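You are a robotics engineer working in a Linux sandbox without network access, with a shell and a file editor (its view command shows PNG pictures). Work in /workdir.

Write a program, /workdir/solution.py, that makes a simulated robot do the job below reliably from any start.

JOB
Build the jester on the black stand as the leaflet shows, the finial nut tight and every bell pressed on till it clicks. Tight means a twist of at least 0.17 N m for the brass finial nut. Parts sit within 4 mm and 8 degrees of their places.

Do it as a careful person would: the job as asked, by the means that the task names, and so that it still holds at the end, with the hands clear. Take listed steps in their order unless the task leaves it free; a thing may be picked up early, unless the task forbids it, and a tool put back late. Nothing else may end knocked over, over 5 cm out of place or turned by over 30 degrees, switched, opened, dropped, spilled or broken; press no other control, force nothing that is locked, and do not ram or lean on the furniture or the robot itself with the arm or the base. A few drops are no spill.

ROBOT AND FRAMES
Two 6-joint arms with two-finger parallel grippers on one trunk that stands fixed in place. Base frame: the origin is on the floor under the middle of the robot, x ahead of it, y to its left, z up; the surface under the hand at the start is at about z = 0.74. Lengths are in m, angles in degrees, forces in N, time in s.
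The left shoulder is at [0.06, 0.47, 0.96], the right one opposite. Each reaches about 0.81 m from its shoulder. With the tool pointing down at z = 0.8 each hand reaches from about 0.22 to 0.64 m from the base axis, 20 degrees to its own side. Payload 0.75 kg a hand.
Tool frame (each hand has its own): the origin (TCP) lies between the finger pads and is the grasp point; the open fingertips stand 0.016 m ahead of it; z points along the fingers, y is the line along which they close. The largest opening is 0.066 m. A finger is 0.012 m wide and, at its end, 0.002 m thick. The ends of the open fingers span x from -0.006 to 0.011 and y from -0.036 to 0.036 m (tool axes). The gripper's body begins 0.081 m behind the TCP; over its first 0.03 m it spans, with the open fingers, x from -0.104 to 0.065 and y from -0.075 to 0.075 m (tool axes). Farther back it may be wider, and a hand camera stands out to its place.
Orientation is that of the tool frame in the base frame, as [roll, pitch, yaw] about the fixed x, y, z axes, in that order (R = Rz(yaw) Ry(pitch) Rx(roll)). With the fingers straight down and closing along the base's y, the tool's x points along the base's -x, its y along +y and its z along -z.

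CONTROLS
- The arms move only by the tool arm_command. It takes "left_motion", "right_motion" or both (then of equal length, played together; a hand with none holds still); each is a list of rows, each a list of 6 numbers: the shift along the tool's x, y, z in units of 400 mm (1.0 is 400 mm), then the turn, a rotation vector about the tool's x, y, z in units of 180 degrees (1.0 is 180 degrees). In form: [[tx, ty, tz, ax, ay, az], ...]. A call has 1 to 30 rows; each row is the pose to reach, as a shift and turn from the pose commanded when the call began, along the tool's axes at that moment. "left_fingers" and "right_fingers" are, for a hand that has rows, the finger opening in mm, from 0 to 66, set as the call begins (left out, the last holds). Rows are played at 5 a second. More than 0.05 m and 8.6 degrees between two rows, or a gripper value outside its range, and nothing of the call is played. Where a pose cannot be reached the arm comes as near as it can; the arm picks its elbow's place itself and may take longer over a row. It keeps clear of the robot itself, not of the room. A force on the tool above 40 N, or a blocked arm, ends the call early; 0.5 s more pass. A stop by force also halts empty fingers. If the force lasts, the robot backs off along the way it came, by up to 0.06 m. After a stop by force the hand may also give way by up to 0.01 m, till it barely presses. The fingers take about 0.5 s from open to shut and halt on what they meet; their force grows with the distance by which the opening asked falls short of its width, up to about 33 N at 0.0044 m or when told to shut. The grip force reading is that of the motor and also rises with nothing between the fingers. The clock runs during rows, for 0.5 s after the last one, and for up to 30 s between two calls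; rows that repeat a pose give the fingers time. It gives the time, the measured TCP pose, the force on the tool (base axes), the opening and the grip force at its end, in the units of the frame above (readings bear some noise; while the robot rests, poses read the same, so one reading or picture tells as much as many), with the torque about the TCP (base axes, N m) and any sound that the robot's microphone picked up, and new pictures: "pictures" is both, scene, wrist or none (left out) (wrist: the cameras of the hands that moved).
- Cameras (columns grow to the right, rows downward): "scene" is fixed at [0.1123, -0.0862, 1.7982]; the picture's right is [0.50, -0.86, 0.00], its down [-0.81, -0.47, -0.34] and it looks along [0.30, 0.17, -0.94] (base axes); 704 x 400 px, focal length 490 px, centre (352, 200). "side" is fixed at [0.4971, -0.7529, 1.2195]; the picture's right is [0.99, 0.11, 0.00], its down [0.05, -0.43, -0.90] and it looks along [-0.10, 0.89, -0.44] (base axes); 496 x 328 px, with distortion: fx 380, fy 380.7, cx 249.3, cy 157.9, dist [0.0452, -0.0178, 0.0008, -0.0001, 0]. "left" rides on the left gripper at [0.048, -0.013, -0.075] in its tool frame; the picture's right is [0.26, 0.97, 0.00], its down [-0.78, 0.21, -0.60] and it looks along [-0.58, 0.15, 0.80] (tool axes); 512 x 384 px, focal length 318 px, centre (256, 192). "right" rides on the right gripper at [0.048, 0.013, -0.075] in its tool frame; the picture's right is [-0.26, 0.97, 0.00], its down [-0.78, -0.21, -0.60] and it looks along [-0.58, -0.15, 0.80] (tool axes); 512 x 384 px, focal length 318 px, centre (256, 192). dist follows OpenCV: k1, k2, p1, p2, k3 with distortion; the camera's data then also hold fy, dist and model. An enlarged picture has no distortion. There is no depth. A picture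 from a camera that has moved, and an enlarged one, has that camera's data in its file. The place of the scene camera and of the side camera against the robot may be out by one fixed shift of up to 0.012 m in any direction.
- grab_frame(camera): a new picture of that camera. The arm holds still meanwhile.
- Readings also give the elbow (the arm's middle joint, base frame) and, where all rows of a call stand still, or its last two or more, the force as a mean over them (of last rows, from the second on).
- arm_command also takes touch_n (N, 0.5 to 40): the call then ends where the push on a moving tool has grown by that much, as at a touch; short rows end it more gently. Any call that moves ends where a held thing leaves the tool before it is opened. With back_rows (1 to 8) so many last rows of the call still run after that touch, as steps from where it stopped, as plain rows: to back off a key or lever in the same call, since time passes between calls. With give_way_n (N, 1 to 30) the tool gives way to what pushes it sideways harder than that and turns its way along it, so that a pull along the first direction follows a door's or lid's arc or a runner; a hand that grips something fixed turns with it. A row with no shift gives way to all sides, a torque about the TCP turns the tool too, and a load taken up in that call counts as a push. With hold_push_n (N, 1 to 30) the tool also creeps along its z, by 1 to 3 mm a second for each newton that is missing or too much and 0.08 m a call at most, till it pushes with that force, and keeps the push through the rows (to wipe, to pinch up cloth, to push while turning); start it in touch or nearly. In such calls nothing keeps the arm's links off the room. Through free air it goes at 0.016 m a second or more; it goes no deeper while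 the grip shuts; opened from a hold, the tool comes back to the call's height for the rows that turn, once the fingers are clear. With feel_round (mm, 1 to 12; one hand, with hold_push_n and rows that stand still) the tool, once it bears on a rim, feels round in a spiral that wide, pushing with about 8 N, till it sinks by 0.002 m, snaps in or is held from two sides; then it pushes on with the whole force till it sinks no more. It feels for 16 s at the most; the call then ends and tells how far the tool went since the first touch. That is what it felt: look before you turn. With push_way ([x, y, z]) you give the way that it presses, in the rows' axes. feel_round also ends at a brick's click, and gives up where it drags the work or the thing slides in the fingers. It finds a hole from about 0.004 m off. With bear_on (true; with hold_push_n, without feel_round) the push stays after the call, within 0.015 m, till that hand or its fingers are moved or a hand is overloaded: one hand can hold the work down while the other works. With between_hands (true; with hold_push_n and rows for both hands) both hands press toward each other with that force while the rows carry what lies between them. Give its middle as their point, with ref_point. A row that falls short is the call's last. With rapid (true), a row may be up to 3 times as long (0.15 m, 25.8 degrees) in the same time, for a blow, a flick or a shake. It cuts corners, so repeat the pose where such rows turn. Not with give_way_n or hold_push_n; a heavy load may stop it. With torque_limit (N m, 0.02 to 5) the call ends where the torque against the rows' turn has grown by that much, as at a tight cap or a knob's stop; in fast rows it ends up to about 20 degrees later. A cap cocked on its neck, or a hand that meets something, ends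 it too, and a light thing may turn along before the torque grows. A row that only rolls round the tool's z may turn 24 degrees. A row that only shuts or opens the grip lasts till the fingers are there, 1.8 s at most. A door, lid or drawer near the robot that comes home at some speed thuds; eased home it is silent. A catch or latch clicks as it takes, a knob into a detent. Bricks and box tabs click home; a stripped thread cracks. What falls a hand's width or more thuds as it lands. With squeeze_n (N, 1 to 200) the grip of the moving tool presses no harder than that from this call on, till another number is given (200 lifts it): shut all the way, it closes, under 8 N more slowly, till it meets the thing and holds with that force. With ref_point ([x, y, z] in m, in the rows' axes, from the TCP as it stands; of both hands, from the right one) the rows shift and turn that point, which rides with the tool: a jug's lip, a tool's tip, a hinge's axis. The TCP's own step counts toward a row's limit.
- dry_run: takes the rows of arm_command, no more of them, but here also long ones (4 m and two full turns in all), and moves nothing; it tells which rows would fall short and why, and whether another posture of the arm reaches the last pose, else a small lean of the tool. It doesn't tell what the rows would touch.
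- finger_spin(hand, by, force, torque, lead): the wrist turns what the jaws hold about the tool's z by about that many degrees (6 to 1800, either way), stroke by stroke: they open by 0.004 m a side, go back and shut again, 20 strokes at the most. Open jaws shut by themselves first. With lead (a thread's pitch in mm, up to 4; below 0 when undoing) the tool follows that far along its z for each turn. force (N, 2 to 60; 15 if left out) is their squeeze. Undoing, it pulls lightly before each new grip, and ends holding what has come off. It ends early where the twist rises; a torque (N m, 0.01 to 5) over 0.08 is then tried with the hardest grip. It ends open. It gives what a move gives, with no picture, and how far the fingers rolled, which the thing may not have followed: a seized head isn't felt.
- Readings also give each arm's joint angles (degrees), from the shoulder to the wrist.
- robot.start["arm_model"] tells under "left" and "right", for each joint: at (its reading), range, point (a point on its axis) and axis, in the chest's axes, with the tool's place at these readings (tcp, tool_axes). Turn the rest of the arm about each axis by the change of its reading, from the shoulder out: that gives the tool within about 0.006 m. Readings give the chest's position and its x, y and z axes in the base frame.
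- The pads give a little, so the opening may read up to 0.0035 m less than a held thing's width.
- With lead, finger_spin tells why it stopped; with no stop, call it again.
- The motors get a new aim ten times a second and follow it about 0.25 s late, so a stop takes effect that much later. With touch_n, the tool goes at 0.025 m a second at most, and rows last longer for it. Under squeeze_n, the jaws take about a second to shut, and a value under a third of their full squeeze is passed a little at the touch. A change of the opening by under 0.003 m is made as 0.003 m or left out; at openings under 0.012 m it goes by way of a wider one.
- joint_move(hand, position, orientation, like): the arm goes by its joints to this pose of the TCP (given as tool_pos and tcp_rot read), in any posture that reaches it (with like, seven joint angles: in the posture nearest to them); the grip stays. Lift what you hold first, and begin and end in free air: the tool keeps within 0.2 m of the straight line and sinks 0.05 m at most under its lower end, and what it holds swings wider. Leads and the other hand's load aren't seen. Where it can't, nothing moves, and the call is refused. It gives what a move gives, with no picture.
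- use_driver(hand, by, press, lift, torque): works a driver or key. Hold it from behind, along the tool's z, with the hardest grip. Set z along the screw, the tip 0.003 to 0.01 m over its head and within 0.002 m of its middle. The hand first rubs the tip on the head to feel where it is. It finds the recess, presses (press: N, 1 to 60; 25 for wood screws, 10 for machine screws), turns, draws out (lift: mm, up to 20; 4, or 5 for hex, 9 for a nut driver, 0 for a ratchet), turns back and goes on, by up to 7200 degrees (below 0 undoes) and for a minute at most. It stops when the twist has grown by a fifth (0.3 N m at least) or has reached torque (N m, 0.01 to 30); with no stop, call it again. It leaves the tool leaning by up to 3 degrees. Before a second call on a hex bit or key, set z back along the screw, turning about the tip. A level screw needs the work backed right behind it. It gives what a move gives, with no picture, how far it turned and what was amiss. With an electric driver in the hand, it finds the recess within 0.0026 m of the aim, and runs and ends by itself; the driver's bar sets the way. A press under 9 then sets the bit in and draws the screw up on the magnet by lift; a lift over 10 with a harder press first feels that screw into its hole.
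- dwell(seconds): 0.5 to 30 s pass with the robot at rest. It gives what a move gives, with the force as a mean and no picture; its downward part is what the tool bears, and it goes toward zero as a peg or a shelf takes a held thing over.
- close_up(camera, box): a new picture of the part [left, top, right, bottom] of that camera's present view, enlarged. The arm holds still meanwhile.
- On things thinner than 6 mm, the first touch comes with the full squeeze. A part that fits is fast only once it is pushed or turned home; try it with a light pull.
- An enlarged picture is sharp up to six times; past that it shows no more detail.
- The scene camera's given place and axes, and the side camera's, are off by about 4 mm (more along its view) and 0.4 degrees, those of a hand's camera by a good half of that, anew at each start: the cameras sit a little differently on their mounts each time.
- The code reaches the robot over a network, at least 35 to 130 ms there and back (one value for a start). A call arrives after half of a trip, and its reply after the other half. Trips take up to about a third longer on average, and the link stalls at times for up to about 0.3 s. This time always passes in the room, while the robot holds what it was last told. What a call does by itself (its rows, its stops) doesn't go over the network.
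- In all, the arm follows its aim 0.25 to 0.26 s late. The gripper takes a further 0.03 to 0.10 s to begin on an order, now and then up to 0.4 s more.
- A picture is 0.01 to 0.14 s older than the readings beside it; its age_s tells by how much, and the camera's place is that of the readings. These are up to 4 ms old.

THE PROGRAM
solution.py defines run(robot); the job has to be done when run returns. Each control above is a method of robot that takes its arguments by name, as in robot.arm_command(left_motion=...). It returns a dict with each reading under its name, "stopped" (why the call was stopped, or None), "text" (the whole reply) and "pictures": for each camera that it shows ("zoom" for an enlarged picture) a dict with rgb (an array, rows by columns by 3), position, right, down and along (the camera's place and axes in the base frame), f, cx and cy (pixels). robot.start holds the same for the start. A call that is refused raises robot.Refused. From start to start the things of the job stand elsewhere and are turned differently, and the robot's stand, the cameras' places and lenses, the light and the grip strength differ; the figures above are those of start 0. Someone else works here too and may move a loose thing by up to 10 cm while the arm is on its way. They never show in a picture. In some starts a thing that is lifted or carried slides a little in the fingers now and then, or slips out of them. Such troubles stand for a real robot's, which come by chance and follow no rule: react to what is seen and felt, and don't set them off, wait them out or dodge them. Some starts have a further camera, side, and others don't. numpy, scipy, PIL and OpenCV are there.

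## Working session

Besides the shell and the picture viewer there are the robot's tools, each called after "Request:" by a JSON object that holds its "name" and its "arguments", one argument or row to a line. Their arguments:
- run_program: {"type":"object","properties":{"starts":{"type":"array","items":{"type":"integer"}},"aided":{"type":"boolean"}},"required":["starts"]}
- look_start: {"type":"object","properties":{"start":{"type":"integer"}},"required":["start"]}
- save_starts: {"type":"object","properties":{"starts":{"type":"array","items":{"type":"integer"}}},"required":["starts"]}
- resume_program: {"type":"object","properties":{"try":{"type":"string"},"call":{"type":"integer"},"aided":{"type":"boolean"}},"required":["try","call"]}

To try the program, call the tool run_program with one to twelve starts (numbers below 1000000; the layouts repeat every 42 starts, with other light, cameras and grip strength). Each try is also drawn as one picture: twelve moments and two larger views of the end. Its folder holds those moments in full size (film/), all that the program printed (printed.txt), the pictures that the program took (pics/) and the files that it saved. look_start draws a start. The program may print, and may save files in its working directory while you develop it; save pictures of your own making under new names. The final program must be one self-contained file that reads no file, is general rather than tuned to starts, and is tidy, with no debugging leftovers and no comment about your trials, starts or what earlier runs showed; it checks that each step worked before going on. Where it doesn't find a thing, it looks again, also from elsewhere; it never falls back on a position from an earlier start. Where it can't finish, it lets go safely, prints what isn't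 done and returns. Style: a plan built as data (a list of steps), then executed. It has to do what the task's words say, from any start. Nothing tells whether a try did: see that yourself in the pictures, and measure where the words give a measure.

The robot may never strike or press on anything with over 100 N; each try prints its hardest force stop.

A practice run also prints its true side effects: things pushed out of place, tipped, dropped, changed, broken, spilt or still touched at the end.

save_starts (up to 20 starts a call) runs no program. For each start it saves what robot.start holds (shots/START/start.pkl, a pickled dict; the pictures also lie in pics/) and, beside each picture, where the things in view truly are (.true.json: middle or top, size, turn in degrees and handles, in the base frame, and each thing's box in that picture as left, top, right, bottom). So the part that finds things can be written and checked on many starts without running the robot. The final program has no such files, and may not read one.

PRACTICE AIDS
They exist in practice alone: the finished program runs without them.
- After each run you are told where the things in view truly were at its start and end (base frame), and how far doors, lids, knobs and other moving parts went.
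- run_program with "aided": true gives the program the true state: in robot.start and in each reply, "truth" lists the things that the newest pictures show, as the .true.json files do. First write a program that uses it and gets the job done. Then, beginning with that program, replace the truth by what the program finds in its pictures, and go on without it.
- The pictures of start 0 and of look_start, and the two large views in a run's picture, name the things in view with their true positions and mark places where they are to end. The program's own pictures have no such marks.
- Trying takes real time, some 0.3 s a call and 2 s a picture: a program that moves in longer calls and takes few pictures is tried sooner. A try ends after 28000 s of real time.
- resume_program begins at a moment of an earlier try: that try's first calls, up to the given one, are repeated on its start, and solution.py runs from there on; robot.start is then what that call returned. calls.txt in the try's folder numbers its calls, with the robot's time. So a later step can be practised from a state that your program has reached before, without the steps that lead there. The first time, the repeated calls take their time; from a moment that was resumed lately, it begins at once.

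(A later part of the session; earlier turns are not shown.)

```bash
cd /workdir && cat src/f_arm.py src/g_bench.py
```

```text
# ---------------------------------------------------------------- driving an arm

STIFFNESS = np.array([160, 250, 230, 75, 75, 10])
LEARNING = np.array([0.45, 0.6, 0.6, 0.4, 0.4, 0.3])
LARGEST_BIAS = np.array([0.2, 1.2, 1, 0.45, 0.45, 0.45]) * DEG


class Arm:
    """Moves one arm along joint paths, making up for the friction in its joints."""

    def __init__(self, robot, side):
        self.robot, self.side = robot, side
        start = robot.start
        mount = inverse(self.read_pose(start)) @ stated_pose(start['pictures'][side])
        self.chain = Chain(start['arm_model'][side], np.round(start['chest position'], 3), mount)
        self.held = self.grip = None
        self.heard = ''
        self.note(start)
        self.aim = self.q
        self.lag = np.zeros(6)
        self.bias = np.zeros((2, 6))
        self.forward = np.ones(6, int)
        self.gain = np.ones(3)
        self.sightings = []

    def read_pose(self, reply):
        angles = Rotation.from_euler('xyz', reply[self.side + '_tcp_rot'], degrees=True)
        return frame(angles.as_rotvec(), reply[self.side + '_tool_pos'])

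    def note(self, reply):
        self.reply = reply
        self.q = self.chain.read_joints(self.read_pose(reply))
        self.width = reply[self.side + '_gripper_width']
        self.force = np.array(reply.get(self.side + '_mean force', reply[self.side + '_force']))
        self.wrench = np.r_[self.force, reply[self.side + '_torque']]
        self.heard += str(reply.get('heard', ''))
        if self.held:
            self.held.pose = self.pose @ self.grip

    @property
    def pose(self):
        return self.chain.tool(self.q)

    @property
    def clicked(self):
        return 'snap' in self.heard or 'click' in self.heard

    def take_aim(self):
        """Commands the aim outright: rows only add to the commanded pose, which a row that falls short changes."""
        pose = self.chain.tool(self.aim, true=False)
        with contextlib.suppress(self.robot.Refused):
            self.note(self.robot.joint_move(
                hand=self.side, position=origin(pose).tolist(), like=self.reply[self.side + '_joint angles'],
                orientation=Rotation.from_matrix(pose[:3, :3]).as_euler('xyz', degrees=True).tolist()))

    def play(self, aims, opening=None, **options):
        """Sends joint aims as rows."""
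        aims = self.paced([self.aim] + list(aims), 0.045, 8 * DEG)
        if opening is not None:
            options[self.side + '_fingers'] = float(np.clip(opening / MM, 0, 66))
        for first in range(0, len(aims), 30):
            batch = aims[first:first + 30]
            moves = inverse(self.chain.tool(self.aim, true=False)) @ self.chain.tool(batch, true=False)
            options[self.side + '_motion'] = np.hstack([origin(moves) / 0.4, rotvec_of(moves) / np.pi]).tolist()
            self.note(self.robot.arm_command(**options))
            self.aim = batch[-1]
            if self.reply['stopped']:
                self.aim, self.lag = self.q, np.zeros(6)
                raise Setback('the %s arm was stopped: %s' % (self.side, self.reply['stopped']))

    def paced(self, path, length, angle):
        """The path after its first point, in steps no longer than given."""
        steps = []
        for a, b in zip(path, path[1:]):
            poses = self.chain.tool(np.linspace(a, b, 9))
            pieces = 8 * gap(poses[:-1], poses[1:])
            count = max(norm(pieces[:, :3], axis=1).max() / length, norm(pieces[:, 3:], axis=1).max() / angle,
                        abs(b - a).max() / angle)
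            steps.extend(np.linspace(a, b, int(count) + 2)[1:])
        return np.array(steps)

    def dead_band(self, q):
        """How far the aim leads each joint when it turns backward, and when it turns forward."""
        frames = self.chain.frames(q)
        load = norm(((origin(frames[3]) + origin(frames[6])) / 2 - self.chain.shoulder)[:2])
        return np.array([[-0.16, -0.9 - 3.1 * load, -0.75, -0.2, -0.18, -0.2],
                         [0.16, -0.17, -0.05, 0.2, 0.18, 0.2]]) * DEG + self.bias

    @property
    def goal(self):
        """The joint angles last asked for."""
        return self.aim - self.lag

    def load(self, point, forces):
        """How far the aim has to lead the joints for a point of the tool to exert these forces."""
        return forces @ self.chain.jacobian(self.q, point)[:3] / STIFFNESS

    def led(self, path, load=0.):
        """Aims that make the joints follow the path in spite of their friction, and not creep where they rest."""
        aims, last, rested = [], self.goal, 0
        for q in path:
            rested, band = np.where(abs(q - last) > 1e-5, 0, rested + 1), self.dead_band(q) + load
            self.forward = np.where(rested, self.forward, q > last)
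            self.lag = np.select([rested == 0, rested > 3], [band[self.forward, range(6)], band.mean(0)], self.lag)
            aims.append(q + self.lag)
            last = q
        return aims

    def follow(self, path, pace=0.04, **options):
        """Goes through the joint angles of the path, slowing down at each."""
        steps, last = [], self.goal
        for q in path:
            leg = np.r_[[last], self.paced([last, q], pace, 7 * DEG)]
            steps += list(leg[1:-1]) + [q + share * (leg[-2] - q) for share in (0.4, 0.1, 0)]
            last = q
        return self.play(self.led(steps + [last] * 2), **options)

    def line(self, end, count=4):
        """Joint angles along the straight way from the pose last asked for, as far as the joints allow."""
        start = self.chain.tool(self.goal)
        path = self.chain.joints(nudged(start, np.linspace(0, 1, count + 1)[1:, None] * gap(start, end)))
        return np.clip(path, JOINT_LIMITS[0] - 4 * DEG, JOINT_LIMITS[1] + 4 * DEG)

    def glide(self, end, pace=0.005, **options):
        path = self.line(end, int(norm(origin(end - self.chain.tool(self.goal))) / pace) + 2)
        easing = [path[-1] + share * (path[-2] - path[-1]) for share in (0.4, 0.1, 0)]
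        return self.play(self.led(list(path[:-1]) + easing), **options)

    def slide(self, by, pace=0.005, **options):
        return self.glide(shift(by) @ self.chain.tool(self.goal), pace, **options)

    def fingers(self, opening, rows=4, **options):
        """Stays where it is, pushing on nothing, and sets the fingers."""
        self.lag = self.dead_band(self.q).mean(0)
        self.play([self.q + self.lag] * rows, opening, **options)

    def ease(self):
        self.fingers(None, 2)

    def exert(self, q, point, forces):
        """Aims so far beyond a posture that a point of the tool, if held there, exerts these forces in turn."""
        lags = self.dead_band(q)[self.forward, range(6)] + self.load(point, forces)
        self.lag = lags[-1]
        self.play(q + lags)

    def learn(self, q):
        """Corrects the dead band by how far the free arm has stopped from a posture."""
        self.bias[self.forward, range(6)] += np.clip(LEARNING * (q - self.q), -0.3 * DEG, 0.3 * DEG)
        self.bias = np.clip(self.bias, -LARGEST_BIAS, LARGEST_BIAS)

    def settle(self, pose, way, point=FINGERTIP, within=0.4 * MM, tries=5):
        """Closes in on a pose, each joint turning as it will further along the way, till a point is in line."""
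        q, onward = self.chain.joints(shift([0 * way, 8 * MM * way]) @ pose)
        if leeway(q) < -4 * DEG:
            raise Setback('the %s arm does not reach there' % self.side)
        least = np.array([0.3, 0.3, 0.4, 0.7, 0.7, 0.8]) * DEG
        run_up = np.where(onward < q - 1e-6, -1, 1) * np.maximum(abs(onward - q), least)
        for _ in range(tries):
            start = list(self.paced([self.goal, q - 1.3 * run_up], 0.008, 4 * DEG))
            self.play(self.led(start + [q - run_up * share for share in (1.3, 1, 0.6, 0.3, 0.12, 0.03, 0, 0)]))
            self.learn(q)
            miss = carry(self.pose, point) - carry(pose, point)
            if norm(np.cross(miss, way)) < within and abs(miss @ way) < 3 * within:
                break
        return miss

    def bodies(self, q=None, width=None):
        """The shapes of the fingers, the palm and the forearm, each with its pose."""
        frames = self.chain.frames(self.q if q is None else q)
        half = (self.width if width is None else width) / 2
        return ([(FINGERS[side], frames[6] @ shift(side * half * Y)) for side in FINGERS]
                + [(PALM, frames[6]), (FOREARM, frames[3] @ shift(-self.chain.fore * X))])


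# ---------------------------------------------------------------- the bench: what is where, and free ways

LEVELS = (0.83, 0.88, 0.94, 1, 1.06, 1.14)


class Room:
    """What one arm has to keep clear of."""

    def __init__(self, bench, arm, bodies=None):
        self.bench, self.arm = bench, arm
        bodies = bodies or bench.bodies(arm.held) + bench.other(arm).bodies()
        skins = np.concatenate([carry(pose, shape.skin) for shape, pose in bodies])
        self.tree = cKDTree(skins, balanced_tree=False, compact_nodes=False)

    def room_for(self, points):
        """The least distance of some points from anything; the floor, being well known, may come nearer."""
        distances = self.tree.query(points, eps=0.15, distance_upper_bound=0.045)[0]
        heights = points[..., 2] - self.bench.floor(points) + MM
        return np.minimum(distances, heights + np.clip(heights, 0, 3 * MM)).min(-1)

    def clearance(self, q, width, laden=False):
        """The least distance between the arm and anything else, for each of a stack of postures."""
        margins = (0, 0, 8 * MM, 18 * MM)
        rooms = [self.room_for(carry(pose, shape.skin)) - margin
                 for (shape, pose), margin in zip(self.arm.bodies(q, width), margins)]
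        if laden and self.arm.held:
            load = thinned(self.arm.held.kind.shape.skin, 5 * MM)
            rooms.append(self.room_for(carry(self.arm.chain.tool(q) @ self.arm.grip, load)))
        return np.minimum(np.min(rooms, 0), 0.03)

    def route(self, goal):
        """A joint path to the goal that keeps well clear, except near its ends."""
        arm, chain, start, width = self.arm, self.arm.chain, self.arm.goal, self.arm.width
        ends = np.array([start, goal])
        end_rooms = self.clearance(ends, width, True) - 1.5 * MM

        def moved(q, level=0., drawn_in=0., step=0 * Z):
            pose = chain.tool(q, true=False) @ shift(step)
            inward = unit((chain.shoulder - origin(pose)) * [1, 1, 0])
            lifted = shift(max(level - pose[2, 3], 0) * Z + drawn_in * inward) @ pose
            return np.clip(chain.read_joints(lifted), *JOINT_LIMITS)

        @functools.lru_cache(None)
        def is_free(a, b, margin):
            steps = arm.paced(np.array([a, b]), 0.015, 5 * DEG)
            for some in (steps[::-5], steps):
                travelled = abs((some[:, None] - ends) * [0.5, 0.5, 0.35, 0.15, 0.2, 0.03]).max(-1)
                if (self.clearance(some, width, True) < np.minimum(margin, (end_rooms + 0.25 * travelled).min(1))).any():
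                    return False
            return True

        def exits(q):
            steps = [-0.1 * Z, *np.c_[ring_of(0.05, 8), [-0.1] * 8], *np.c_[ring_of(0.07, 8), [-0.02] * 8]]
            ways = [[q, moved(q, step=step)] for step in steps]
            return [way for way in ways if is_free(*map(tuple, way), 0.008)][:4] + [[q]]

        def outer_legs():
            yield [start], [goal]
            yield from itertools.product(exits(start), exits(goal))

        for leaving, arriving in outer_legs():
            for margin, drawn_in, level in itertools.product((0.022, 0.008), (0, 0.08, 0.2), LEVELS):
                up, first, last, down = (moved(leaving[-1], level), moved(leaving[-1], level, drawn_in),
                                         moved(arriving[-1], level, drawn_in), moved(arriving[-1], level))
                for middle in ([], [first], [last], [first, last], [up, first, last, down]):
                    path = leaving + middle + arriving[::-1]
                    if all(is_free(tuple(a), tuple(b), margin) for a, b in zip(path, path[1:])):
                        return path[1:]
        raise NoWay('the %s arm has no free way' % arm.side)


class Bench:
    """The robot, and all that is known of the things before it."""

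    def __init__(self, robot):
        self.robot = robot
        self.arms = [Arm(robot, side) for side in ('left', 'right')]
        self.mat = np.eye(4)
        self.things, self.phantoms = [], []
        self.setbacks, self.dice = 0, np.random.default_rng(0)

    def whims(self, count):
        """Random costs that grow with the setbacks of the present job, so that a new try is made in a new way."""
        return 1.2 * self.setbacks * self.dice.random(count)

    def other(self, arm):
        return self.arms[arm is self.arms[0]]

    def nearest_arm(self, point):
        return min(self.arms, key=lambda arm: norm(point - arm.chain.shoulder))

    def those(self, kind):
        return [thing for thing in self.things if thing.kind is kind]

    def misses(self, kind):
        return len(self.those(kind)) < STOCK.count(kind)

    def is_taken(self, point, *without):
        return any(norm(thing.middle - point) < 9 * MM for thing in self.things if thing not in without)

    def forget(self, thing):
        self.things.remove(thing)
        self.phantoms.append(thing)

    def move(self, thing, pose):
        """Notes a thing's new pose; what is fitted on it goes along."""
        for other in self.things:
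            if other.host is thing:
                self.move(other, pose @ inverse(thing.pose) @ other.pose)
        thing.pose = pose

    def follow(self, thing, pose):
        """Notes a built thing's new pose; if it is on the post, the stand has gone along."""
        if thing.host and thing.host.kind is STAND:
            self.move(thing.host, shift(origin(pose - thing.pose) * [1, 1, 0]) @ thing.host.pose)
        self.move(thing, pose)

    def bodies(self, *without):
        return [thing.body for thing in self.things if thing not in without]

    def on_mat(self, points, margin=0.):
        return (abs(carry(inverse(self.mat), points)[..., :2]) < MAT_HALF - margin).all(-1)

    def floor(self, points):
        """The height of the arms' feet, of the robot's own bench, of the mat or of the table."""
        x, y = points[..., 0], abs(points[..., 1]) - self.arms[0].chain.shoulder[1]
        return np.select([(x < 0.16) & (abs(y) < 0.095), x < 0.185, self.on_mat(points, -2 * MM)],
                         [1., 0.835, MAT_Z], TABLE_Z)

    def travel(self, arm, goal, opening=None):
        arm.follow(Room(self, arm).route(goal), 0.03 if arm.held else 0.04)
        if opening and abs(opening - arm.width) > 3 * MM:
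            arm.fingers(opening)
        arm.take_aim()

    def make_way_for(self, arm):
        if not self.other(arm).held:
            self.park(self.other(arm))

    def park(self, arm):
        posture = np.array([np.copysign(35, arm.chain.shoulder[1]), -20, 105, 0, 85, 0]) * DEG
        if abs(arm.goal - posture).max() > 5 * DEG:
            self.travel(arm, posture)

    def shoot(self, arm, point=None, radius=None):
        """A picture from the hand's camera, enlarged to so much round a point if one is given."""
        chain = arm.chain
        if point is None:
            reply = self.robot.grab_frame(camera=arm.side)
        else:
            whole = Picture(self.robot.start['pictures'][arm.side], arm.pose @ chain.lens)
            half = np.clip(radius * whole.focal / norm(point - origin(whole.pose)) / whole.size[1], 1 / 12, 0.5)
            half = np.round(half * 128) / 128 * whole.size
            middle = np.clip(np.round(whole.project(point)), half, whole.size - half)
            box = np.r_[middle - half, middle + half].astype(int).tolist()
            reply = self.robot.close_up(camera=arm.side, box=box)
        data = reply['pictures'][arm.side if point is None else 'zoom']
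        arm.heard += str(reply.get('heard', ''))
        arm.q = chain.read_joints(stated_pose(data) @ inverse(chain.mount))
        picture = Picture(data, arm.pose @ chain.lens, arm.gain)
        picture.hands = arm.bodies()[:2] + self.other(arm).bodies()
        return picture

    def sight_grid(self, arm):
        """Takes a whole picture and improves the arm's calibration by the grid in it."""
        chain, picture = arm.chain, self.shoot(arm)
        slope = chain.predict(arm.q)[1]
        expected = slope @ chain.covariance @ slope.T + READING_NOISE
        seen = locate_on_grid(picture, self.mat, expected)
        if seen:
            off = gap(picture.pose, seen[0])
            if off @ np.linalg.solve(expected + seen[1], off) < 150:
                arm.sightings.append((arm.q, *seen))
                chain.calibrate(arm.sightings)
                picture.pose = arm.pose @ chain.lens
        return picture

    def overlook(self, arm, point, roll, height=0.33):
        """Brings the camera high over a point, as nearly as it can, the wrist rolled so far."""
        heading, tilt = lattice(range(-180, 180, 15), range(0, 41, 5)).T * DEG
        poses = tool_axes(heading + azimuth(point - arm.chain.shoulder), tilt, heading + roll)
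        cameras = poses @ arm.chain.lens
        sights = swing(cameras, unit([0, -0.1, 1]))
        q = arm.chain.joints(shift(point + sights * height / sights[:, 2:] - origin(cameras)) @ poses)
        self.travel(arm, q[np.argmin(strain(q) + (np.arccos(-sights[:, 2]) / (20 * DEG)) ** 2)], FULLY_OPEN)

    def postures(self, arm, point, distance, ways):
        """Postures from which the camera looks at a point, the best for looking along one of the ways first."""
        heading, tilt, roll = lattice(range(-180, 180, 20), range(0, 61, 10), range(-135, 181, 45)).T * DEG
        poses = tool_axes(heading + azimuth(point - arm.chain.shoulder), tilt, roll)
        sight = distance * unit([0, -0.33, 1])
        poses = shift(point - carry(poses @ arm.chain.lens, sight)) @ poses
        q = arm.chain.joints(poses)
        agreement = swing(poses @ arm.chain.lens, unit(sight)) @ np.reshape(ways, (-1, 3)).T
        astray = np.arccos(np.clip(agreement.max(1), -1, 1))
        costs = strain(q) + (astray / (18 * DEG)) ** 2 + 0.1 * norm(q - arm.goal, axis=1) + self.whims(len(q))
        order = np.argsort(costs)[:min(150, np.isfinite(costs).sum())]
        return q[order], costs[order]

    def vantage(self, arm, things, ways, point, radius):
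        """A free posture from which the camera sees so much of some things round a point."""
        probes = np.concatenate([carry(thing.pose, thing.kind.shape.skin) for thing in things])
        probes = probes[norm(probes - point, axis=1) < radius]
        probes = probes[::len(probes) // 40 + 1]
        room, margin, options = Room(self, arm), 0.028 if self.other(arm).held else 0.012, []
        screens = self.bodies(*things) + self.other(arm).bodies()
        for farther in (0, 0.05, 0.11):
            for q, cost in zip(*self.postures(arm, point, 0.14 + radius + farther, ways)):
                cost += 12 * farther
                if options and cost > min(option[0] for option in options):
                    break
                if room.clearance(q, FULLY_OPEN) > margin:
                    camera = Picture(self.robot.start['pictures'][arm.side], arm.chain.predict(q)[0])
                    depths = nearest_faces(camera, screens, camera.project(probes))[0]
                    options.append((cost + 15 * np.mean(depths < carry(inverse(camera.pose), probes)[:, 2] - 0.01), q))
        if not options:
            raise Setback('the %s camera cannot get a view of the %s' % (arm.side, things[0].kind.name))
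        return cheapest(options)[1]

    def view(self, arm, posture):
        """Goes to a posture and takes a whole picture."""
        self.travel(arm, posture, FULLY_OPEN)
        return self.sight_grid(arm)

    def views(self, arm, thing, tilt=35, point=None, radius=None):
        """The whole and the close pictures of a thing from two sides."""
        point = thing.middle if point is None else point
        radius = radius or thing.kind.shape.radius + 10 * MM
        self.make_way_for(arm)
        ways = swing(tool_axes(azimuth(point - arm.chain.shoulder) + np.array([-48, 48]) * DEG, tilt * DEG), Z)
        return tuple(zip(*[(self.view(arm, self.vantage(arm, [thing], way, point, radius)), self.shoot(arm, point, radius))
                           for way in ways]))

    def refit(self, thing, freedom, pictures, poses=None, shape=None):
        """The best fit of a thing, going out from its own pose or from each of some others."""
        return max((fit(shape or thing.kind.shape, pose, freedom, pictures, self.bodies(thing))
                    for pose in ([thing.pose] if poses is None else poses)), key=lambda f: f.merit)
```

```bash
cd /workdir && cat src/h_search.py src/i_handling.py src/j_survey.py
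```

```text
# ---------------------------------------------------------------- finding things

SEARCHED = np.array([[-0.185, -0.66], [0.36, 0.6]])


def attitudes(kind, lean):
    """Turns that cover the ways in which a kind of thing may lie, if it leans no more than so far."""
    spins = [0] if kind.symmetry == ROUND else range(0, 360 // kind.symmetry, 30 if lean else 10)
    leans = [(0, 0)] + list(itertools.product(range(0, 360, 30), range(30, lean + 1, 30)))
    heading, tilt, spin = np.array([way + (spin,) for way in leans for spin in spins]).T * DEG
    return turn(Z, heading) @ turn(Y, tilt) @ turn(Z, spin)


def distinct(poses, count, degrees):
    """The first so many poses that differ in their turn."""
    chosen = []
    while len(poses) and len(chosen) < count:
        chosen.append(poses[0])
        poses = poses[norm(gap(poses[0], poses)[:, 3:], axis=1) > degrees * DEG]
    return np.array(chosen)


def play_of(kind, metres, degrees, tilting=True):
    """The sizes of the likely shifts and turns of a resting thing, in its own axes."""
    tilt = min(degrees, kind.lean / 2) * tilting
    return [metres, metres, metres * tilt / degrees], [tilt, tilt, degrees * (kind.symmetry != ROUND)]


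def look_alikes(kind, pose):
    """The poses that may be taken for this one from afar."""
    middle = kind.shape.middle
    if kind.symmetry == ROUND:
        return shift(carry(pose, middle)) @ attitudes(kind, kind.lean) @ shift(-middle)
    if kind in HORNS:
        roll, flip = lattice(range(0, 360, 45), [0, 180]).T * DEG
        heart = HORN_PIN * MM / 2
        return pose @ shift(heart) @ turn(unit(heart), roll) @ turn(Y, flip) @ shift(-heart)
    return pose @ turn(Z, np.arange(0, 360 / kind.symmetry, 15) * DEG)


def best_fit(kind, poses, metres, degrees, pictures, others):
    fits = [fit(kind.shape, pose, free(*play_of(kind, metres, degrees), pose, swing(pose, kind.shape.middle)),
                pictures, others) for pose in poses]
    return max(fits, key=lambda f: f.share ** 2 * f.length * (1.15 if f.pose[2, 2] > 0.98 else 1))


class Search:
    """Finds things by their paints in whole pictures, leaving out what is known already."""

    def __init__(self, bench, pictures):
        self.bench, self.pictures = bench, pictures
        self.votes = [self.paint_votes(picture) for picture in pictures]
        for thing in bench.things:
            self.explain(thing)

    def paint_votes(self, picture):
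        """For each paint and pixel, whether a thing of that paint is there (100), is not (-100) or is hidden (0)."""
        places = picture.on_level(picture.pixels(1), MAT_Z).reshape(picture.rgb.shape)
        plan = carry(inverse(self.bench.mat), places)[..., :2]
        seen = ~picture.covered(picture.hands) & (plan[..., 0] > SEARCHED[0, 0])
        colours = picture.blurred(1.4)
        logs = np.log(colours + 12)
        surroundings = cv2.medianBlur(np.minimum(colours * 0.7, 255).astype(np.uint8), 45) / 0.7
        foreign = np.ones(seen.shape)
        for ground in (self.bench.on_mat(places, -10 * MM), ~self.bench.on_mat(places, 3 * MM)):
            near = ground & seen & (abs(plan) < MAT_HALF + 0.06).all(-1)
            if near.any():
                change = logs[ground] - np.median(logs[near], 0)
                foreign[ground] *= np.maximum(ramp(np.ptp(change, axis=1), 0.1, 0.2),
                                              ramp(abs(change[:, 1] + 0.1), 0.35, 0.5))
        foreign = np.maximum(foreign, ramp(norm(logs - np.log(surroundings + 12), axis=-1), 0.12, 0.3))
        likeness = likenesses(colours) * foreign
        light, patch = logs[..., 1], np.ones((9, 9))
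        glints = cv2.morphologyEx(light, cv2.MORPH_CLOSE, patch) - cv2.morphologyEx(light, cv2.MORPH_OPEN, patch)
        likeness[SILVER] = (ramp(cv2.dilate(glints, patch), 0.2, 0.4) * ramp(np.ptp(logs, axis=-1), 0.4, 0.25)
                            * ramp(cv2.dilate(colours[..., 1], patch), 110, 150))
        return ((200 * likeness - 100) * seen).astype(np.int8)

    def explain(self, thing):
        """Takes away the votes where a thing is, but for those of a horn that may lie on it."""
        for picture, votes in zip(self.pictures, self.votes):
            covered = picture.covered([thing.body])
            for paint in PAINTS:
                horn = paint in (RED, GREEN) and paint != thing.kind.paint
                votes[paint, covered] = np.maximum(votes[paint, covered], -40) if horn else 0

    def poll(self, paint, points):
        """Each picture's votes for a paint at a stack of points."""
        for picture, votes in zip(self.pictures, self.votes):
            uv = picture.project(points)
            columns, rows = np.moveaxis(np.clip(uv + 0.5, 0, picture.size - 1).astype(int), -1, 0)
            yield picture, votes[paint, rows, columns] * picture.shows(uv, 0) / 100

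    def places(self, kind, height):
        """Places where the pictures agree on a patch of the kind's paint, the clearest first."""
        cell = 4 * MM
        xs, ys = (np.arange(low, high, cell) for low, high in SEARCHED.T)
        found = []
        for level in (0.003, 0.02, 0.045) if kind in HORNS else (height,):
            points = carry(self.bench.mat, np.stack(np.broadcast_arrays(xs[:, None], ys, level), -1))
            votes = np.array([votes for _, votes in self.poll(kind.paint, points)])
            width = np.clip(0.25 * kind.shape.radius, 4 * MM, 20 * MM) / cell
            ayes, cast = (cv2.GaussianBlur(v.sum(0), (0, 0), width) for v in (np.maximum(votes, 0), abs(votes)))
            shares = ayes / (cast + 0.7)
            shares -= 0.8 * cv2.GaussianBlur(shares, (0, 0), 4 * width)
            peaks = (shares > 0.12) & (shares >= cv2.dilate(shares, np.ones((5, 5))))
            found += zip(shares[peaks], points[peaks])
        return [point for _, point in sorted(found, key=lambda place: -place[0])]

    def match(self, kind, poses, count, tilting):
        """Moves the most promising poses about till the shape's paints cover most votes."""
        shape, random = kind.shape, np.random.default_rng(0)
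        paints = shape.paints[shape.skin_faces]
        picked = random.choice(np.nonzero((paints == kind.paint) | (kind.lean > 90))[0], 200)
        points, normals = shape.skin[picked], shape.normals[shape.skin_faces[picked]]
        paints = np.where(np.isin(paints[picked], (kind.paint, DARK)), paints[picked], ANY)

        def marks(poses):
            places, facing, total = carry(poses, points), swing(poses, normals), 0
            for picture, votes in self.poll(paints, places):
                sights = origin(picture.pose) - places
                total = total + (votes * np.maximum(dot(facing, sights), 0) / dot(sights, sights) ** 1.5).sum(-1)
            return total

        poses = distinct(poses[np.argsort(-marks(poses))], 3 * count, 40 if kind.lean > 90 else 5)
        metres, degrees = play_of(kind, 0.08 * shape.radius, 10, tilting)
        for scale in (1, 0.8, 0.6, 0.4, 0.25):
            steps = np.r_[[np.zeros(6)], random.normal(size=(30, 6))] * scale
            moves = frame(steps[:, 3:] * degrees * DEG, steps[:, :3] * metres + shape.middle) @ shift(-shape.middle)
            trials = poses[:, None] @ moves
            results = marks(trials)
            poses = trials[range(len(poses)), results.argmax(1)]
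        return distinct(poses[np.argsort(-results.max(1))], count, 25)

    def candidate(self, kind, place, heart):
        """The best fit of a kind of thing whose paint has its heart near a place."""
        upright = shift(np.r_[place[:2], self.bench.floor(place) + heart[2]]) @ attitudes(kind, 0) @ shift(-heart)
        if kind is LEAFLET:
            x, y, yaw = lattice(np.arange(0.17, 0.33, 0.02), np.arange(-0.3, 0.31, 0.03), range(-24, 25, 8)).T
            upright = self.bench.mat @ shift(np.c_[x, y, 0 * x + TABLE_Z - MAT_Z]) @ turn(Z, yaw * DEG)
        if kind.symmetry == ROUND:
            poses = upright
        elif kind in HORNS:
            poses = self.match(kind, shift(place) @ attitudes(kind, kind.lean) @ shift(-heart), 5, True)
        else:
            poses = self.match(kind, upright, 2, False)
        if kind is HEAD:
            poses = np.r_[poses, self.match(kind, shift(place) @ attitudes(kind, kind.lean) @ shift(-heart), 2, True)]
        pictures = [picture for picture, vote in self.poll(kind.paint, place) if vote or kind.shape.radius > 0.03]
        return best_fit(kind, poses, 3.5 * MM, 5, pictures, self.bench.bodies())

    def find(self, kind):
        """Adds the likeliest further thing of a kind to the bench, if there is one."""
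        heart = kind.shape.skin[kind.shape.paints[kind.shape.skin_faces] == kind.paint].mean(0)
        tried, fits = [], []
        for place in self.places(kind, heart[2]):
            if len(tried) < 5 and all(norm(place - other) > 15 * MM for other in tried):
                tried.append(place)
                fits.append(self.candidate(kind, place, heart))
                fits[-1].share *= not self.bench.is_taken(carry(fits[-1].pose, kind.shape.middle))
                fits[-1].share *= 0.85 ** (len(fits) - 1)
                for phantom in self.bench.phantoms:
                    if phantom.kind is kind and norm(origin(phantom.pose - fits[-1].pose)) < 12 * MM:
                        fits[-1].share *= 0.7
                if fits[-1].share > 0.55 * kind.clarity:
                    break
        best = max(fits, key=lambda f: f.share, default=None)
        if best and best.share > 0.25 * kind.clarity:
            self.bench.things.append(Thing(kind, best.pose))
            self.explain(self.bench.things[-1])


# ---------------------------------------------------------------- choosing grasps

LIFT = 0.03
STAND_OFF = 0.045
LEAST_ROOM = 0.6 * MM
DETOUR = 5.


def backed(pose, distance):
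    return pose @ shift(-np.multiply.outer(distance, Z))


def spins(count):
    return turn(Z, np.arange(count) * 2 * np.pi / count)


def present_grasp(arm):
    width = np.array([arm.width + 2 * MM])
    return Grasps(inverse(arm.grip)[None], width, np.minimum(width + 7 * MM, FULLY_OPEN), np.zeros(1))


def rough_strain(arm, tools, grace=0.):
    """The strain of a stack of tool poses, quickly reckoned; infinite where the palm would be in the table."""
    strains = np.full(tools.shape[:-2], np.inf)
    lowest = (tools[..., 2, :3] @ PALM.quads[:, 0].T).min(-1) + tools[..., 2, 3]
    wrists = origin(tools) - arm.chain.hand * tools[..., :3, 2] - arm.chain.shoulder
    possible = (lowest > TABLE_Z + 6 * MM) & (norm(wrists, axis=-1) < arm.chain.upper + arm.chain.fore + 0.03)
    if possible.any():
        strains[possible] = strain(arm.chain.joints(tools[possible], rounds=1), grace)
    return strains


class Holds:
    """How well an arm can hold a thing by each of some grasps, at any of some poses and lifted from there."""

    def __init__(self, bench, arm, thing, grasps, poses, rise):
        self.arm, self.rise, self.room = arm, rise, Room(bench, arm, bench.bodies(thing))
        self.grasps, self.poses = grasps, np.reshape(poses, (-1, 4, 4))
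        tools = self.poses[:, None] @ grasps.frame
        self.grace = GRACE * (grasps is not thing.kind.grasps)
        self.strains = sum(rough_strain(arm, at, self.grace) / 2 for at in (tools, shift(rise * Z) @ tools))
        self.strains += bench.whims(len(grasps.cost))
        for side in FINGERS:
            n, k = np.nonzero(self.strains < np.inf)
            fingers = tools[n, k] @ shift(side * grasps.opening[k, None] / 2 * Y)
            touching = self.room.room_for(carry(fingers, thinned(FINGERS[side].points, 8 * MM))) < LEAST_ROOM
            self.strains[n[touching], k[touching]] = np.inf
        self.costs = self.strains.min(0)
        self.cramps = {}

    def cramp(self, tool, grasp):
        """The cost of the nearness of other things to the hand; infinite if it would touch them."""
        lifts = shift(np.linspace(0, self.rise, int(self.rise / 0.015) + 2)[:, None] * Z) @ tool
        q = self.arm.chain.joints(np.r_[backed(tool, np.array([0, 0.01, 0.025, STAND_OFF])), lifts])
        room = self.room.clearance(q[:4], grasp.opening).min() if leeway(q).min() > -self.grace else 0
        if room > LEAST_ROOM:
            room = min(room, self.room.clearance(q[4:], grasp.width).min())
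        return 0.2 + (3.5 * MM / room) ** 1.7 if room > LEAST_ROOM else np.inf

    def handiness(self, bench, thing, poses):
        """For each pose in which the thing might lie, about what it costs to bring it here from there."""
        totals = self.grasps.cost + self.costs
        some = np.argsort(totals)[:1500:1 + len(totals) // 1000]
        picks = Holds(bench, self.arm, thing, self.grasps[some], poses, LIFT)
        return np.minimum((picks.strains + totals[some]).min(1), 15 + 3 * bench.dice.random(len(poses)))

    def best(self, k):
        """The least cost of holding by one grasp, and the pose for it."""
        best = np.inf, None
        for n in np.argsort(self.strains[:, k]):
            if self.strains[n, k] + 0.2 >= best[0]:
                break
            tool = self.poses[n] @ self.grasps.frame[k]
            key = tuple(np.round(tool.ravel(), 4))
            if key not in self.cramps:
                self.cramps[key] = self.cramp(tool, self.grasps[k])
            best = cheapest([best, (self.strains[n, k] + self.cramps[key], self.poses[n])])
        return best


def best_grasp(*holds, patience=300):
    """The cost of the grasp that suits all the holds best, and that grasp."""
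    least = holds[0].grasps.cost + sum(hold.costs for hold in holds)
    best = np.inf, None
    for k in np.argsort(least)[:patience]:
        cost = least[k]
        if cost + 0.3 >= best[0]:
            break
        for hold in holds:
            cost = cost + hold.best(k)[0] - hold.costs[k] if cost < best[0] else np.inf
        best = cheapest([best, (cost, holds[0].grasps[k])])
    return best


def open_place(room, y):
    """A point over the bench, low and near the robot, with space for both hands round it."""
    places = lattice(np.arange(0.3, 0.46, 0.03), [y], MAT_Z + np.arange(0.1, 0.3, 0.02))
    return places[np.argmin(places @ [1.5, 0, 1] - 3 * np.minimum(room.tree.query(places)[0], 0.11))]


class Meeting:
    """How well a thing held by each of some grasps can be passed in the air to the hand that is to seat it."""

    def __init__(self, bench, thing, grasps, puts):
        self.bench, self.thing, self.grasps, self.puts = bench, thing, grasps, puts
        self.taker, self.giver = puts.arm, bench.other(puts.arm)
        self.grace, self.margin = (GRACE, 3 * MM) if self.giver.held else (0, 6 * MM)
        places = [open_place(puts.room, y) for y in (-0.08, 0, 0.08)]
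        turns = attitudes(thing.kind, 90) @ shift(-thing.kind.shape.middle)
        self.poses = (shift(places)[:, None] @ turns).reshape(-1, 4, 4)
        self.takes = []
        for k in np.argsort(puts.grasps.cost + puts.costs)[np.unique(np.geomspace(1, 600, 70).astype(int)) - 1]:
            take, cost = puts.grasps[k], puts.best(k)[0]
            if cost < np.inf:
                self.takes.append((cost + take.cost + rough_strain(self.taker, self.poses @ take.frame), take))
        self.costs = np.full(len(grasps.cost), min((costs.min() for costs, _ in self.takes), default=np.inf) + 2)

    def best(self, k):
        """The least cost for one grasp of the giver's, the thing's pose at the meeting, and the taker's grasp."""
        given = self.grasps.frame[k]
        hand, strains = cKDTree(carry(given, HAND)), rough_strain(self.giver, self.poses @ given, self.grace)
        options = []
        for costs, take in self.takes:
            if norm(carry(given, FINGERTIP) - carry(take.frame, FINGERTIP)) > 9 * MM + self.margin:
                apart = hand.query(carry(take.frame, HAND), distance_upper_bound=0.02)[0].min()
                if apart > self.margin:
                    totals = costs + strains + 8 * MM / apart
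                    options += [(totals[n], self.poses[n], take) for n in np.argsort(totals)[:4] if totals[n] < np.inf]
        for cost, pose, take in sorted(options, key=lambda option: option[0])[:12]:
            giving = self.giver.chain.joints(backed(pose @ given, np.array([0, STAND_OFF])))
            taking = self.taker.chain.joints(backed(pose @ take.frame, np.array([0, STAND_OFF])))
            others, offering = self.bench.bodies(self.thing), self.giver.bodies(giving[0])[2:]
            if (min(leeway(giving).min(), leeway(taking).min()) > -self.grace
                    and self.puts.room.room_for(carry(pose, self.thing.kind.shape.skin)) > 4 * self.margin
                    and Room(self.bench, self.giver, others).clearance(giving, 0.03).min() > 4 * self.margin
                    and Room(self.bench, self.taker, others + offering).clearance(taking, 0.03).min() > 4 * self.margin):
                return cost, pose, take
        return np.inf, None, None


def resting_poses(bench, thing, arms):
    """Sets of poses for setting a thing down where the mat is free and the arms reach it, the best first."""
    shape = thing.kind.shape
    spots = carry(bench.mat, lattice(np.arange(-0.15, 0.151, 0.015), np.arange(-0.39, 0.391, 0.015), [0]))
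    taken = cKDTree(np.concatenate([carry(pose, other.skin)[:, :2] for other, pose in bench.bodies(thing)]))
    room = (taken.query(spots[:, :2])[0] - shape.radius) * bench.on_mat(spots, 0.025 + shape.radius / 2)
    costs = 0.05 / np.clip(room, 1e-6, 0.08) + sum((norm(spots - arm.chain.shoulder, axis=1) / 0.6) ** 6 for arm in arms)
    steady = list(turn(X, np.array([90, -90] if thing.kind in HORNS else [0]) * DEG))
    as_it_lay, as_held = [frame(rotvec_of(thing.lay))], [frame(rotvec_of(thing.pose))]
    for lifts, families in [([0, 3], [steady, as_it_lay])] * 2 + [([0, 6, 15, 25], [steady, as_it_lay, as_held])] * 3:
        spot = spots[costs.argmin()]
        costs[norm(spots - spot, axis=1) < 0.05] += 1
        for family, lift in itertools.product(families, lifts):
            turns = np.concatenate([spins(ROUND) @ attitude for attitude in family])
            low = swing(turns, shape.skin)[..., 2].min(-1) - lift * MM
            yield shift(spot - swing(turns, shape.middle) * [1, 1, 0] - low[:, None] * Z) @ turns


# ---------------------------------------------------------------- looking over the bench

OUTLOOKS = {'left': [(0, 0.2, 0), (-0.04, 0.33, 80), (0.04, 0.3, 155), (-0.05, 0.08, -80), (0.03, 0.25, -155),
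                     (0.02, -0.05, 40)],
            'right': [(-0.04, -0.1, 0), (0.12, -0.2, 80), (0.05, -0.3, 155), (-0.05, -0.33, -80),
                      (-0.03, -0.17, -155), (0.12, -0.38, -40)]}


def locate_mat(bench):
    for arm in bench.arms:
        arm.take_aim()
        bench.park(arm)
    shots = [reply['pictures']['scene'] for reply in (bench.robot.start, bench.robot.grab_frame(camera='scene'))]
    between_arms = lattice(np.arange(0.36, 0.58, 0.01), np.arange(-0.2, 0.3, 0.01), [MAT_Z])
    gain = Picture(shots[1], stated_pose(shots[1])).balance(between_arms)
    bench.mat, share = find_mat([Picture(shot, stated_pose(shot), gain) for shot in shots])
    if share < 0.3:
        raise Setback('the mat is not in sight')


def calibrate(bench, arm):
    """Calibrates an arm on the mat's grid and its camera on its fingers; returns the pictures taken."""
    chain, pictures, postures = arm.chain, [], []
    for x, y, roll in OUTLOOKS[arm.side]:
        bench.overlook(arm, carry(bench.mat, [x, y, 0]), roll * DEG)
        if not pictures:
            places = lattice(np.arange(-0.14, 0.14, 0.005), np.arange(-0.38, 0.38, 0.005), [0])
            arm.gain = arm.gain * bench.shoot(arm).balance(carry(bench.mat, places))
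        pictures.append(bench.sight_grid(arm))
        postures.append(arm.q)
    if len(arm.sightings) < 4:
        raise Setback('the %s camera does not make out the grid' % arm.side)
    from_tool = [Picture(picture.data, chain.mount, arm.gain, slack=0.) for picture in pictures]
    fingers = fit(OPEN, np.eye(4), free(2 * MM, 0.25, about=origin(chain.mount)), from_tool)
    chain.fix_camera(inverse(fingers.pose) @ chain.mount)
    chain.calibrate(arm.sightings)
    for picture, q in zip(pictures, postures):
        picture.pose, picture.hands[:2] = chain.predict(q)[0], arm.bodies(q)[:2]
    bench.park(arm)
    return pictures


def survey(bench):
    locate_mat(bench)
    take_stock(bench, [picture for arm in bench.arms for picture in calibrate(bench, arm)])


def take_stock(bench, pictures):
    """Looks in the pictures for all the things that are not known."""
    search = Search(bench, pictures)
    for number, kind in enumerate(STOCK):
        if len(bench.those(kind)) == STOCK[:number].count(kind):
            search.find(kind)


def look_for(bench, kind):
    """Looks round the place where a kind of thing was last missed, then ever wider, till a loose one is known."""
    missed = [thing.middle for thing in bench.phantoms if thing.kind is kind]
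    rounds = [missed[-1] + np.c_[ring_of(0.06, 4), [0] * 4]] if missed and bench.setbacks < 2 else []
    rounds += [carry(bench.mat, lattice(xs, ys, [0])) for xs, ys in
               (([-0.07, 0.12], np.linspace(-0.4, 0.4, 6)), ([-0.1, 0.05, 0.2], np.linspace(-0.52, 0.48, 7)))]
    for points in rounds:
        pictures = []
        for number, point in enumerate(sorted(points, key=lambda point: point[1])):
            arm = bench.nearest_arm(point)
            bench.make_way_for(arm)
            bench.overlook(arm, np.r_[point[:2], MAT_Z], wrapped(2.2 * number, 5.2))
            pictures.append(bench.sight_grid(arm))
        take_stock(bench, pictures)
        if any(not thing.host for thing in bench.those(kind)):
            return
    raise Setback('no %s is in sight' % kind.name)


def follow_rack(bench, rack, pictures):
    seen = bench.refit(rack, free([4 * MM, 4 * MM, 0], [0, 0, 2.5]), pictures)
    if seen.share > 0.4 * RACK.clarity and seen.length > 0.06:
        rack.pose = seen.pose


def inspect(bench, thing):
    """Finds out from close by just how a loose thing lies; forgets it if it is not there."""
    kind, arm, supposed = thing.kind, bench.nearest_arm(thing.middle), thing.pose
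    for _ in range(3):
        whole, pictures = bench.views(arm, thing)
        for rack in bench.those(RACK):
            if (abs(carry(inverse(rack.pose), thing.middle)) < [0.11, 0.17, 0.1]).all():
                follow_rack(bench, rack, whole)
        before, others = thing.middle, bench.bodies(thing)
        seen = best_fit(kind, [thing.pose], 4 * MM, 8, pictures, others)
        for _ in range(1 + (kind in HORNS)):
            seen = best_fit(kind, look_alikes(kind, seen.pose), 2.5 * MM, 12, pictures, others)
        if seen.share < 0.25 * kind.clarity or kind in BELLS and bench.is_taken(carry(seen.pose, kind.shape.middle), thing):
            break
        thing.pose = seen.pose
        if seen.share > 0.62 * kind.clarity and norm(thing.middle - before) < 6 * MM:
            return
    thing.pose = supposed
    bench.forget(thing)
    raise Setback('the %s is not where it was' % kind.name)
```

```bash
cd /workdir && cat src/k_hands.py
```

```text
# ---------------------------------------------------------------- taking, passing and setting down

PINCH = FINGERTIP - 4 * MM * Z
EXACT = 0.05 * MM


def close_on(bench, arm, thing, grasp, squeeze=200):
    """Takes a last look at a thing, brings the fingers round it and shuts them."""
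    kind = thing.kind
    bench.make_way_for(arm)
    arm.fingers(grasp.opening)
    bench.travel(arm, arm.chain.joints(backed(thing.pose @ grasp.frame, STAND_OFF)))
    bench.sight_grid(arm)
    picture = bench.shoot(arm, thing.middle, kind.shape.radius + 8 * MM)
    metres, degrees = (1.5 * MM, 2.5) if bench.other(arm).held else ([1.5 * MM, 1.5 * MM, 0.3 * MM], [0.7, 0.7, 1.5])
    seen = bench.refit(thing, free(metres, degrees, about=thing.middle - origin(thing.pose)), [picture])
    if seen.share < 0.45 * kind.clarity:
        raise Setback('the %s has moved' % kind.name)
    tool = seen.pose @ grasp.frame
    arm.glide(backed(tool, 0.03))
    arm.settle(backed(tool, 0.02), tool[:3, 2], within=0.6 * MM)
    arm.glide(tool, 3 * MM)
    if norm(carry(arm.pose, FINGERTIP) - carry(tool, FINGERTIP)) > 4 * MM:
        raise Setback('the fingers do not get round the %s' % kind.name)
    arm.fingers(0, 7, squeeze_n=squeeze)
    if arm.width < 0.8 * grasp.width - 3 * MM:
        raise Setback('the fingers missed the %s' % kind.name)
    grip = inverse(arm.pose) @ seen.pose
    arm.held, arm.grip = thing, shift(-carry(grip @ grasp.frame, PINCH)[1] * Y) @ grip


def slit_poses(arm, picture):
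    """For places along the fingers, the pose of the held bell that lays the slits in its top on dark lines."""
    bell, pose = arm.held.kind, arm.pose @ arm.grip
    centre, radius = carry(pose, bell.shape.middle), bell.grasps.width[0] / 2
    sight = origin(picture.pose) - centre
    pixels = MM * picture.focal / norm(sight)
    light = np.log(cv2.GaussianBlur(picture.rgb.mean(2), (0, 0), 0.15 * pixels) + 8)
    disc = cv2.getStructuringElement(cv2.MORPH_ELLIPSE, (2 * int(0.9 * pixels) + 1,) * 2)
    lines = cv2.GaussianBlur(ramp(cv2.morphologyEx(light, cv2.MORPH_BLACKHAT, disc), 0.15, 0.6), (0, 0), 0.25 * pixels)
    pitch, roll, yaw = lattice(range(-150, 151, 5), range(-24, 25, 6), range(-42, 43, 6)).T * DEG
    turns = turn(arm.pose[:3, 1], pitch) @ turn(arm.pose[:3, 0], roll) @ frame(rotvec_of(pose)) @ turn(Z, yaw)
    spokes = swing(turns, swing(tool_axes(*lattice(range(0, 360, 90), range(4, 56, 7)).T * DEG), -Z))
    facing = ramp(spokes @ unit(sight), 0.2, 0.5)
    for middle in centre + np.outer(np.r_[0:-13:-1.5, 1.5, 3] * MM, arm.pose[:3, 2]):
        marks = dot(sample(lines, picture.project(middle + radius * spokes)) - 0.2, facing) + np.cos(pitch) - roll ** 2
        yield shift(middle) @ turns[marks.argmax()] @ shift(-bell.shape.middle)


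def slipped_poses(arm):
    """The held thing's supposed pose, and those after the turns that it may make between the fingers."""
    wide = arm.held.kind.lean > 90
    slips = lattice([0, -20, 20], [0, -20, 20, -40, 40], [0, -22, 22]) if wide else np.outer([0, -12, 12], Y)
    return arm.pose @ frame(slips * DEG, PINCH) @ shift(-PINCH) @ arm.grip


def fit_grip(bench, arm, pictures):
    """Finds out from pictures how the held thing sits in the fingers."""
    thing, kind = arm.held, arm.held.kind
    poses = list(slit_poses(arm, pictures[0])) if kind in BELLS else slipped_poses(arm)
    freedom = free([MM, 0.4 * MM, MM], [2, 3, 2], arm.pose, swing(arm.pose, PINCH - origin(arm.grip)))
    seen = bench.refit(thing, freedom, pictures, poses[:1], SLIT_BELLS.get(kind))
    if kind in BELLS or seen.share < 0.9 * kind.clarity:
        other = bench.refit(thing, freedom * (1 if kind in BELLS else 3), pictures, poses, SLIT_BELLS.get(kind))
        seen = seen.or_else(other, 1.25)
    if seen.share < 0.45 * kind.clarity:
        raise Setback('the %s is not made out in the fingers' % kind.name)
    thing.pose, arm.grip = seen.pose, inverse(arm.pose) @ seen.pose


def check_grip(bench, arm):
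    """Looks at the held thing; returns the picture."""
    picture = bench.shoot(arm, arm.held.middle, min(arm.held.kind.shape.radius + 12 * MM, 0.055))
    picture.slack = EXACT
    fit_grip(bench, arm, [picture])
    return picture


def draw_out(bench, arm, rack):
    """Draws a horn upright out of the loose rack; where that comes along, it goes back and tries at a slight lean."""
    horn, start = arm.held, arm.pose

    def look():
        check_grip(bench, arm)
        seen = bench.refit(rack, free(2.5 * MM, 1.5, about=tenon - origin(rack.pose)), [bench.shoot(arm)])
        return carry(seen.pose @ inverse(rack.pose), tenon)[2] if seen.share > 0.4 * RACK.clarity else np.nan

    def go(height):
        arm.glide(frame(lean, tenon + height * Z) @ upright @ inverse(arm.grip), 2 * MM)

    tenon = carry(horn.pose, -TENON / 2 * MM * Z)
    rest, leans = look(), itertools.cycle(np.r_[[0 * Z], np.c_[ring_of(2.5 * DEG, 4), [0] * 4]])
    tenon, upright = carry(horn.pose, -TENON / 2 * MM * Z), turn(Z, azimuth(horn.pose[:3, 0])) @ shift(TENON / 2 * MM * Z)
    lean, drawn = next(leans), 0.
    for _ in range(10):
        go(drawn + 8 * MM)
        if look() > rest + 3 * MM:
            lean = next(leans)
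            go(max(drawn - 2 * MM, 0))
        drawn = horn.pose[2, 3] - tenon[2] - TENON / 2 * MM
        if drawn > (TENON + 2) * MM:
            return follow_rack(bench, rack, [bench.shoot(arm)])
    arm.glide(start, 2 * MM)
    let_go(arm)
    raise Setback('the %s sticks in the rack' % horn.kind.name)


def lift_off(bench, arm):
    """Takes the held thing straight up till it is free."""
    thing, end = arm.held, shift(lift_for(bench, arm.held) * Z) @ arm.pose
    for rack in bench.those(RACK) * (thing.kind in HORNS):
        if (abs(carry(inverse(rack.pose) @ thing.pose, -TENON * MM * Z)) < [0.015, 0.1, 0.02]).all():
            draw_out(bench, arm, rack)
    arm.glide(end)


def pick_up(bench, arm, thing, grasp, squeeze=200):
    thing.lay = thing.pose
    close_on(bench, arm, thing, grasp, squeeze)
    lift_off(bench, arm)
    arm.fingers(0, 2, squeeze_n=200)
    check_grip(bench, arm)


def lift_for(bench, thing):
    """How far a thing has to go straight up to be free."""
    post = carry(bench.those(STAND)[0].pose, POST_TOP * MM * Z) - origin(thing.pose)
    return max(LIFT, post[2] + 0.015) if norm(post[:2]) < 10 * MM else LIFT


def let_go(arm):
    arm.held = None
    arm.fingers(arm.width + 10 * MM)
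    arm.glide(backed(arm.pose, STAND_OFF), 4 * MM)


def set_down(bench, arm, puts=None):
    """Sets the held thing down where it will be easy to take again, for these puts if any are given."""
    thing = arm.held
    for poses in resting_poses(bench, thing, [arm, puts.arm] if puts and thing.kind not in HORNS else bench.arms):
        holds = Holds(bench, arm, thing, present_grasp(arm), poses, LIFT)
        if holds.best(0)[0] < np.inf:
            holds.strains += puts.handiness(bench, thing, poses)[:, None] if puts else 0
            pose = holds.best(0)[1]
            tool = pose @ inverse(arm.grip)
            with contextlib.suppress(NoWay):
                bench.make_way_for(arm)
                bench.travel(arm, arm.chain.joints(shift(LIFT * Z) @ tool))
                arm.settle(shift(8 * MM * Z) @ tool, -Z, within=1.5 * MM)
                arm.glide(shift(-1.5 * MM * Z) @ tool, 2 * MM)
                return let_go(arm)
    raise Setback('there is no way to set the %s down' % thing.kind.name)


def hand_over(bench, giver, puts):
    thing, taker = giver.held, puts.arm
    cost, pose, grasp = Meeting(bench, thing, present_grasp(giver), puts).best(0)
    if cost == np.inf:
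        raise Setback('the %s cannot be passed on as it is held' % thing.kind.name)
    bench.travel(giver, giver.chain.joints(pose @ inverse(giver.grip)))
    check_grip(bench, giver)
    close_on(bench, taker, thing, grasp)
    let_go(giver)
    check_grip(bench, taker)
    bench.park(giver)


def easiest_pick(bench, thing):
    """The cost, the grasp and the arm for just getting hold of a thing, be it awkwardly."""
    return cheapest((*best_grasp(Holds(bench, arm, thing, grasps, thing.pose, lift_for(bench, thing))), arm)
                    for arm in bench.arms for grasps in (thing.kind.grasps, thing.kind.makeshifts))


def relay(bench, thing, puts=None):
    """Moves a thing to a handier place on the mat."""
    cost, grasp, arm = easiest_pick(bench, thing)
    if cost == np.inf:
        raise Setback('neither hand can get hold of the %s' % thing.kind.name)
    pick_up(bench, arm, thing, grasp, 12)
    set_down(bench, arm, puts)


def fetch(bench, thing, seats, rise, sight_seat):
    """Gets a thing into a hand that can seat it, by way of the other hand or the mat if need be; returns that arm."""
    kind = thing.kind
    for detour in DETOUR * np.array([1, 3, 20, 20]):
        inspect(bench, thing)
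        picks = {arm: Holds(bench, arm, thing, kind.grasps, thing.pose, lift_for(bench, thing)) for arm in bench.arms}
        puts = {arm: Holds(bench, arm, thing, kind.grasps, seats, rise) for arm in bench.arms}
        put_cost, _, fitter = cheapest((*best_grasp(puts[arm]), arm) for arm in bench.arms)
        if put_cost == np.inf:
            raise Setback('neither hand can bring the %s to its place' % kind.name)
        ways = [(*best_grasp(picks[arm], puts[arm]), arm, arm) for arm in bench.arms]
        if kind in HORNS and cheapest(ways)[0] > DETOUR:
            ways += [(*best_grasp(picks[giver], Meeting(bench, thing, kind.grasps, puts[taker]), patience=50), giver, taker)
                     for giver, taker in itertools.permutations(bench.arms) if picks[giver].costs.min() < np.inf]
        cost, grasp, picker, arm = cheapest(ways)
        if cost < DETOUR or cost < easiest_pick(bench, thing)[0] + put_cost + detour:
            sight_seat(arm)
            pick_up(bench, picker, thing, grasp)
            if picker is not arm:
                hand_over(bench, picker, puts[arm])
            return arm
        relay(bench, thing, puts[fitter])
    raise Setback('the %s does not come to lie handily' % kind.name)
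```

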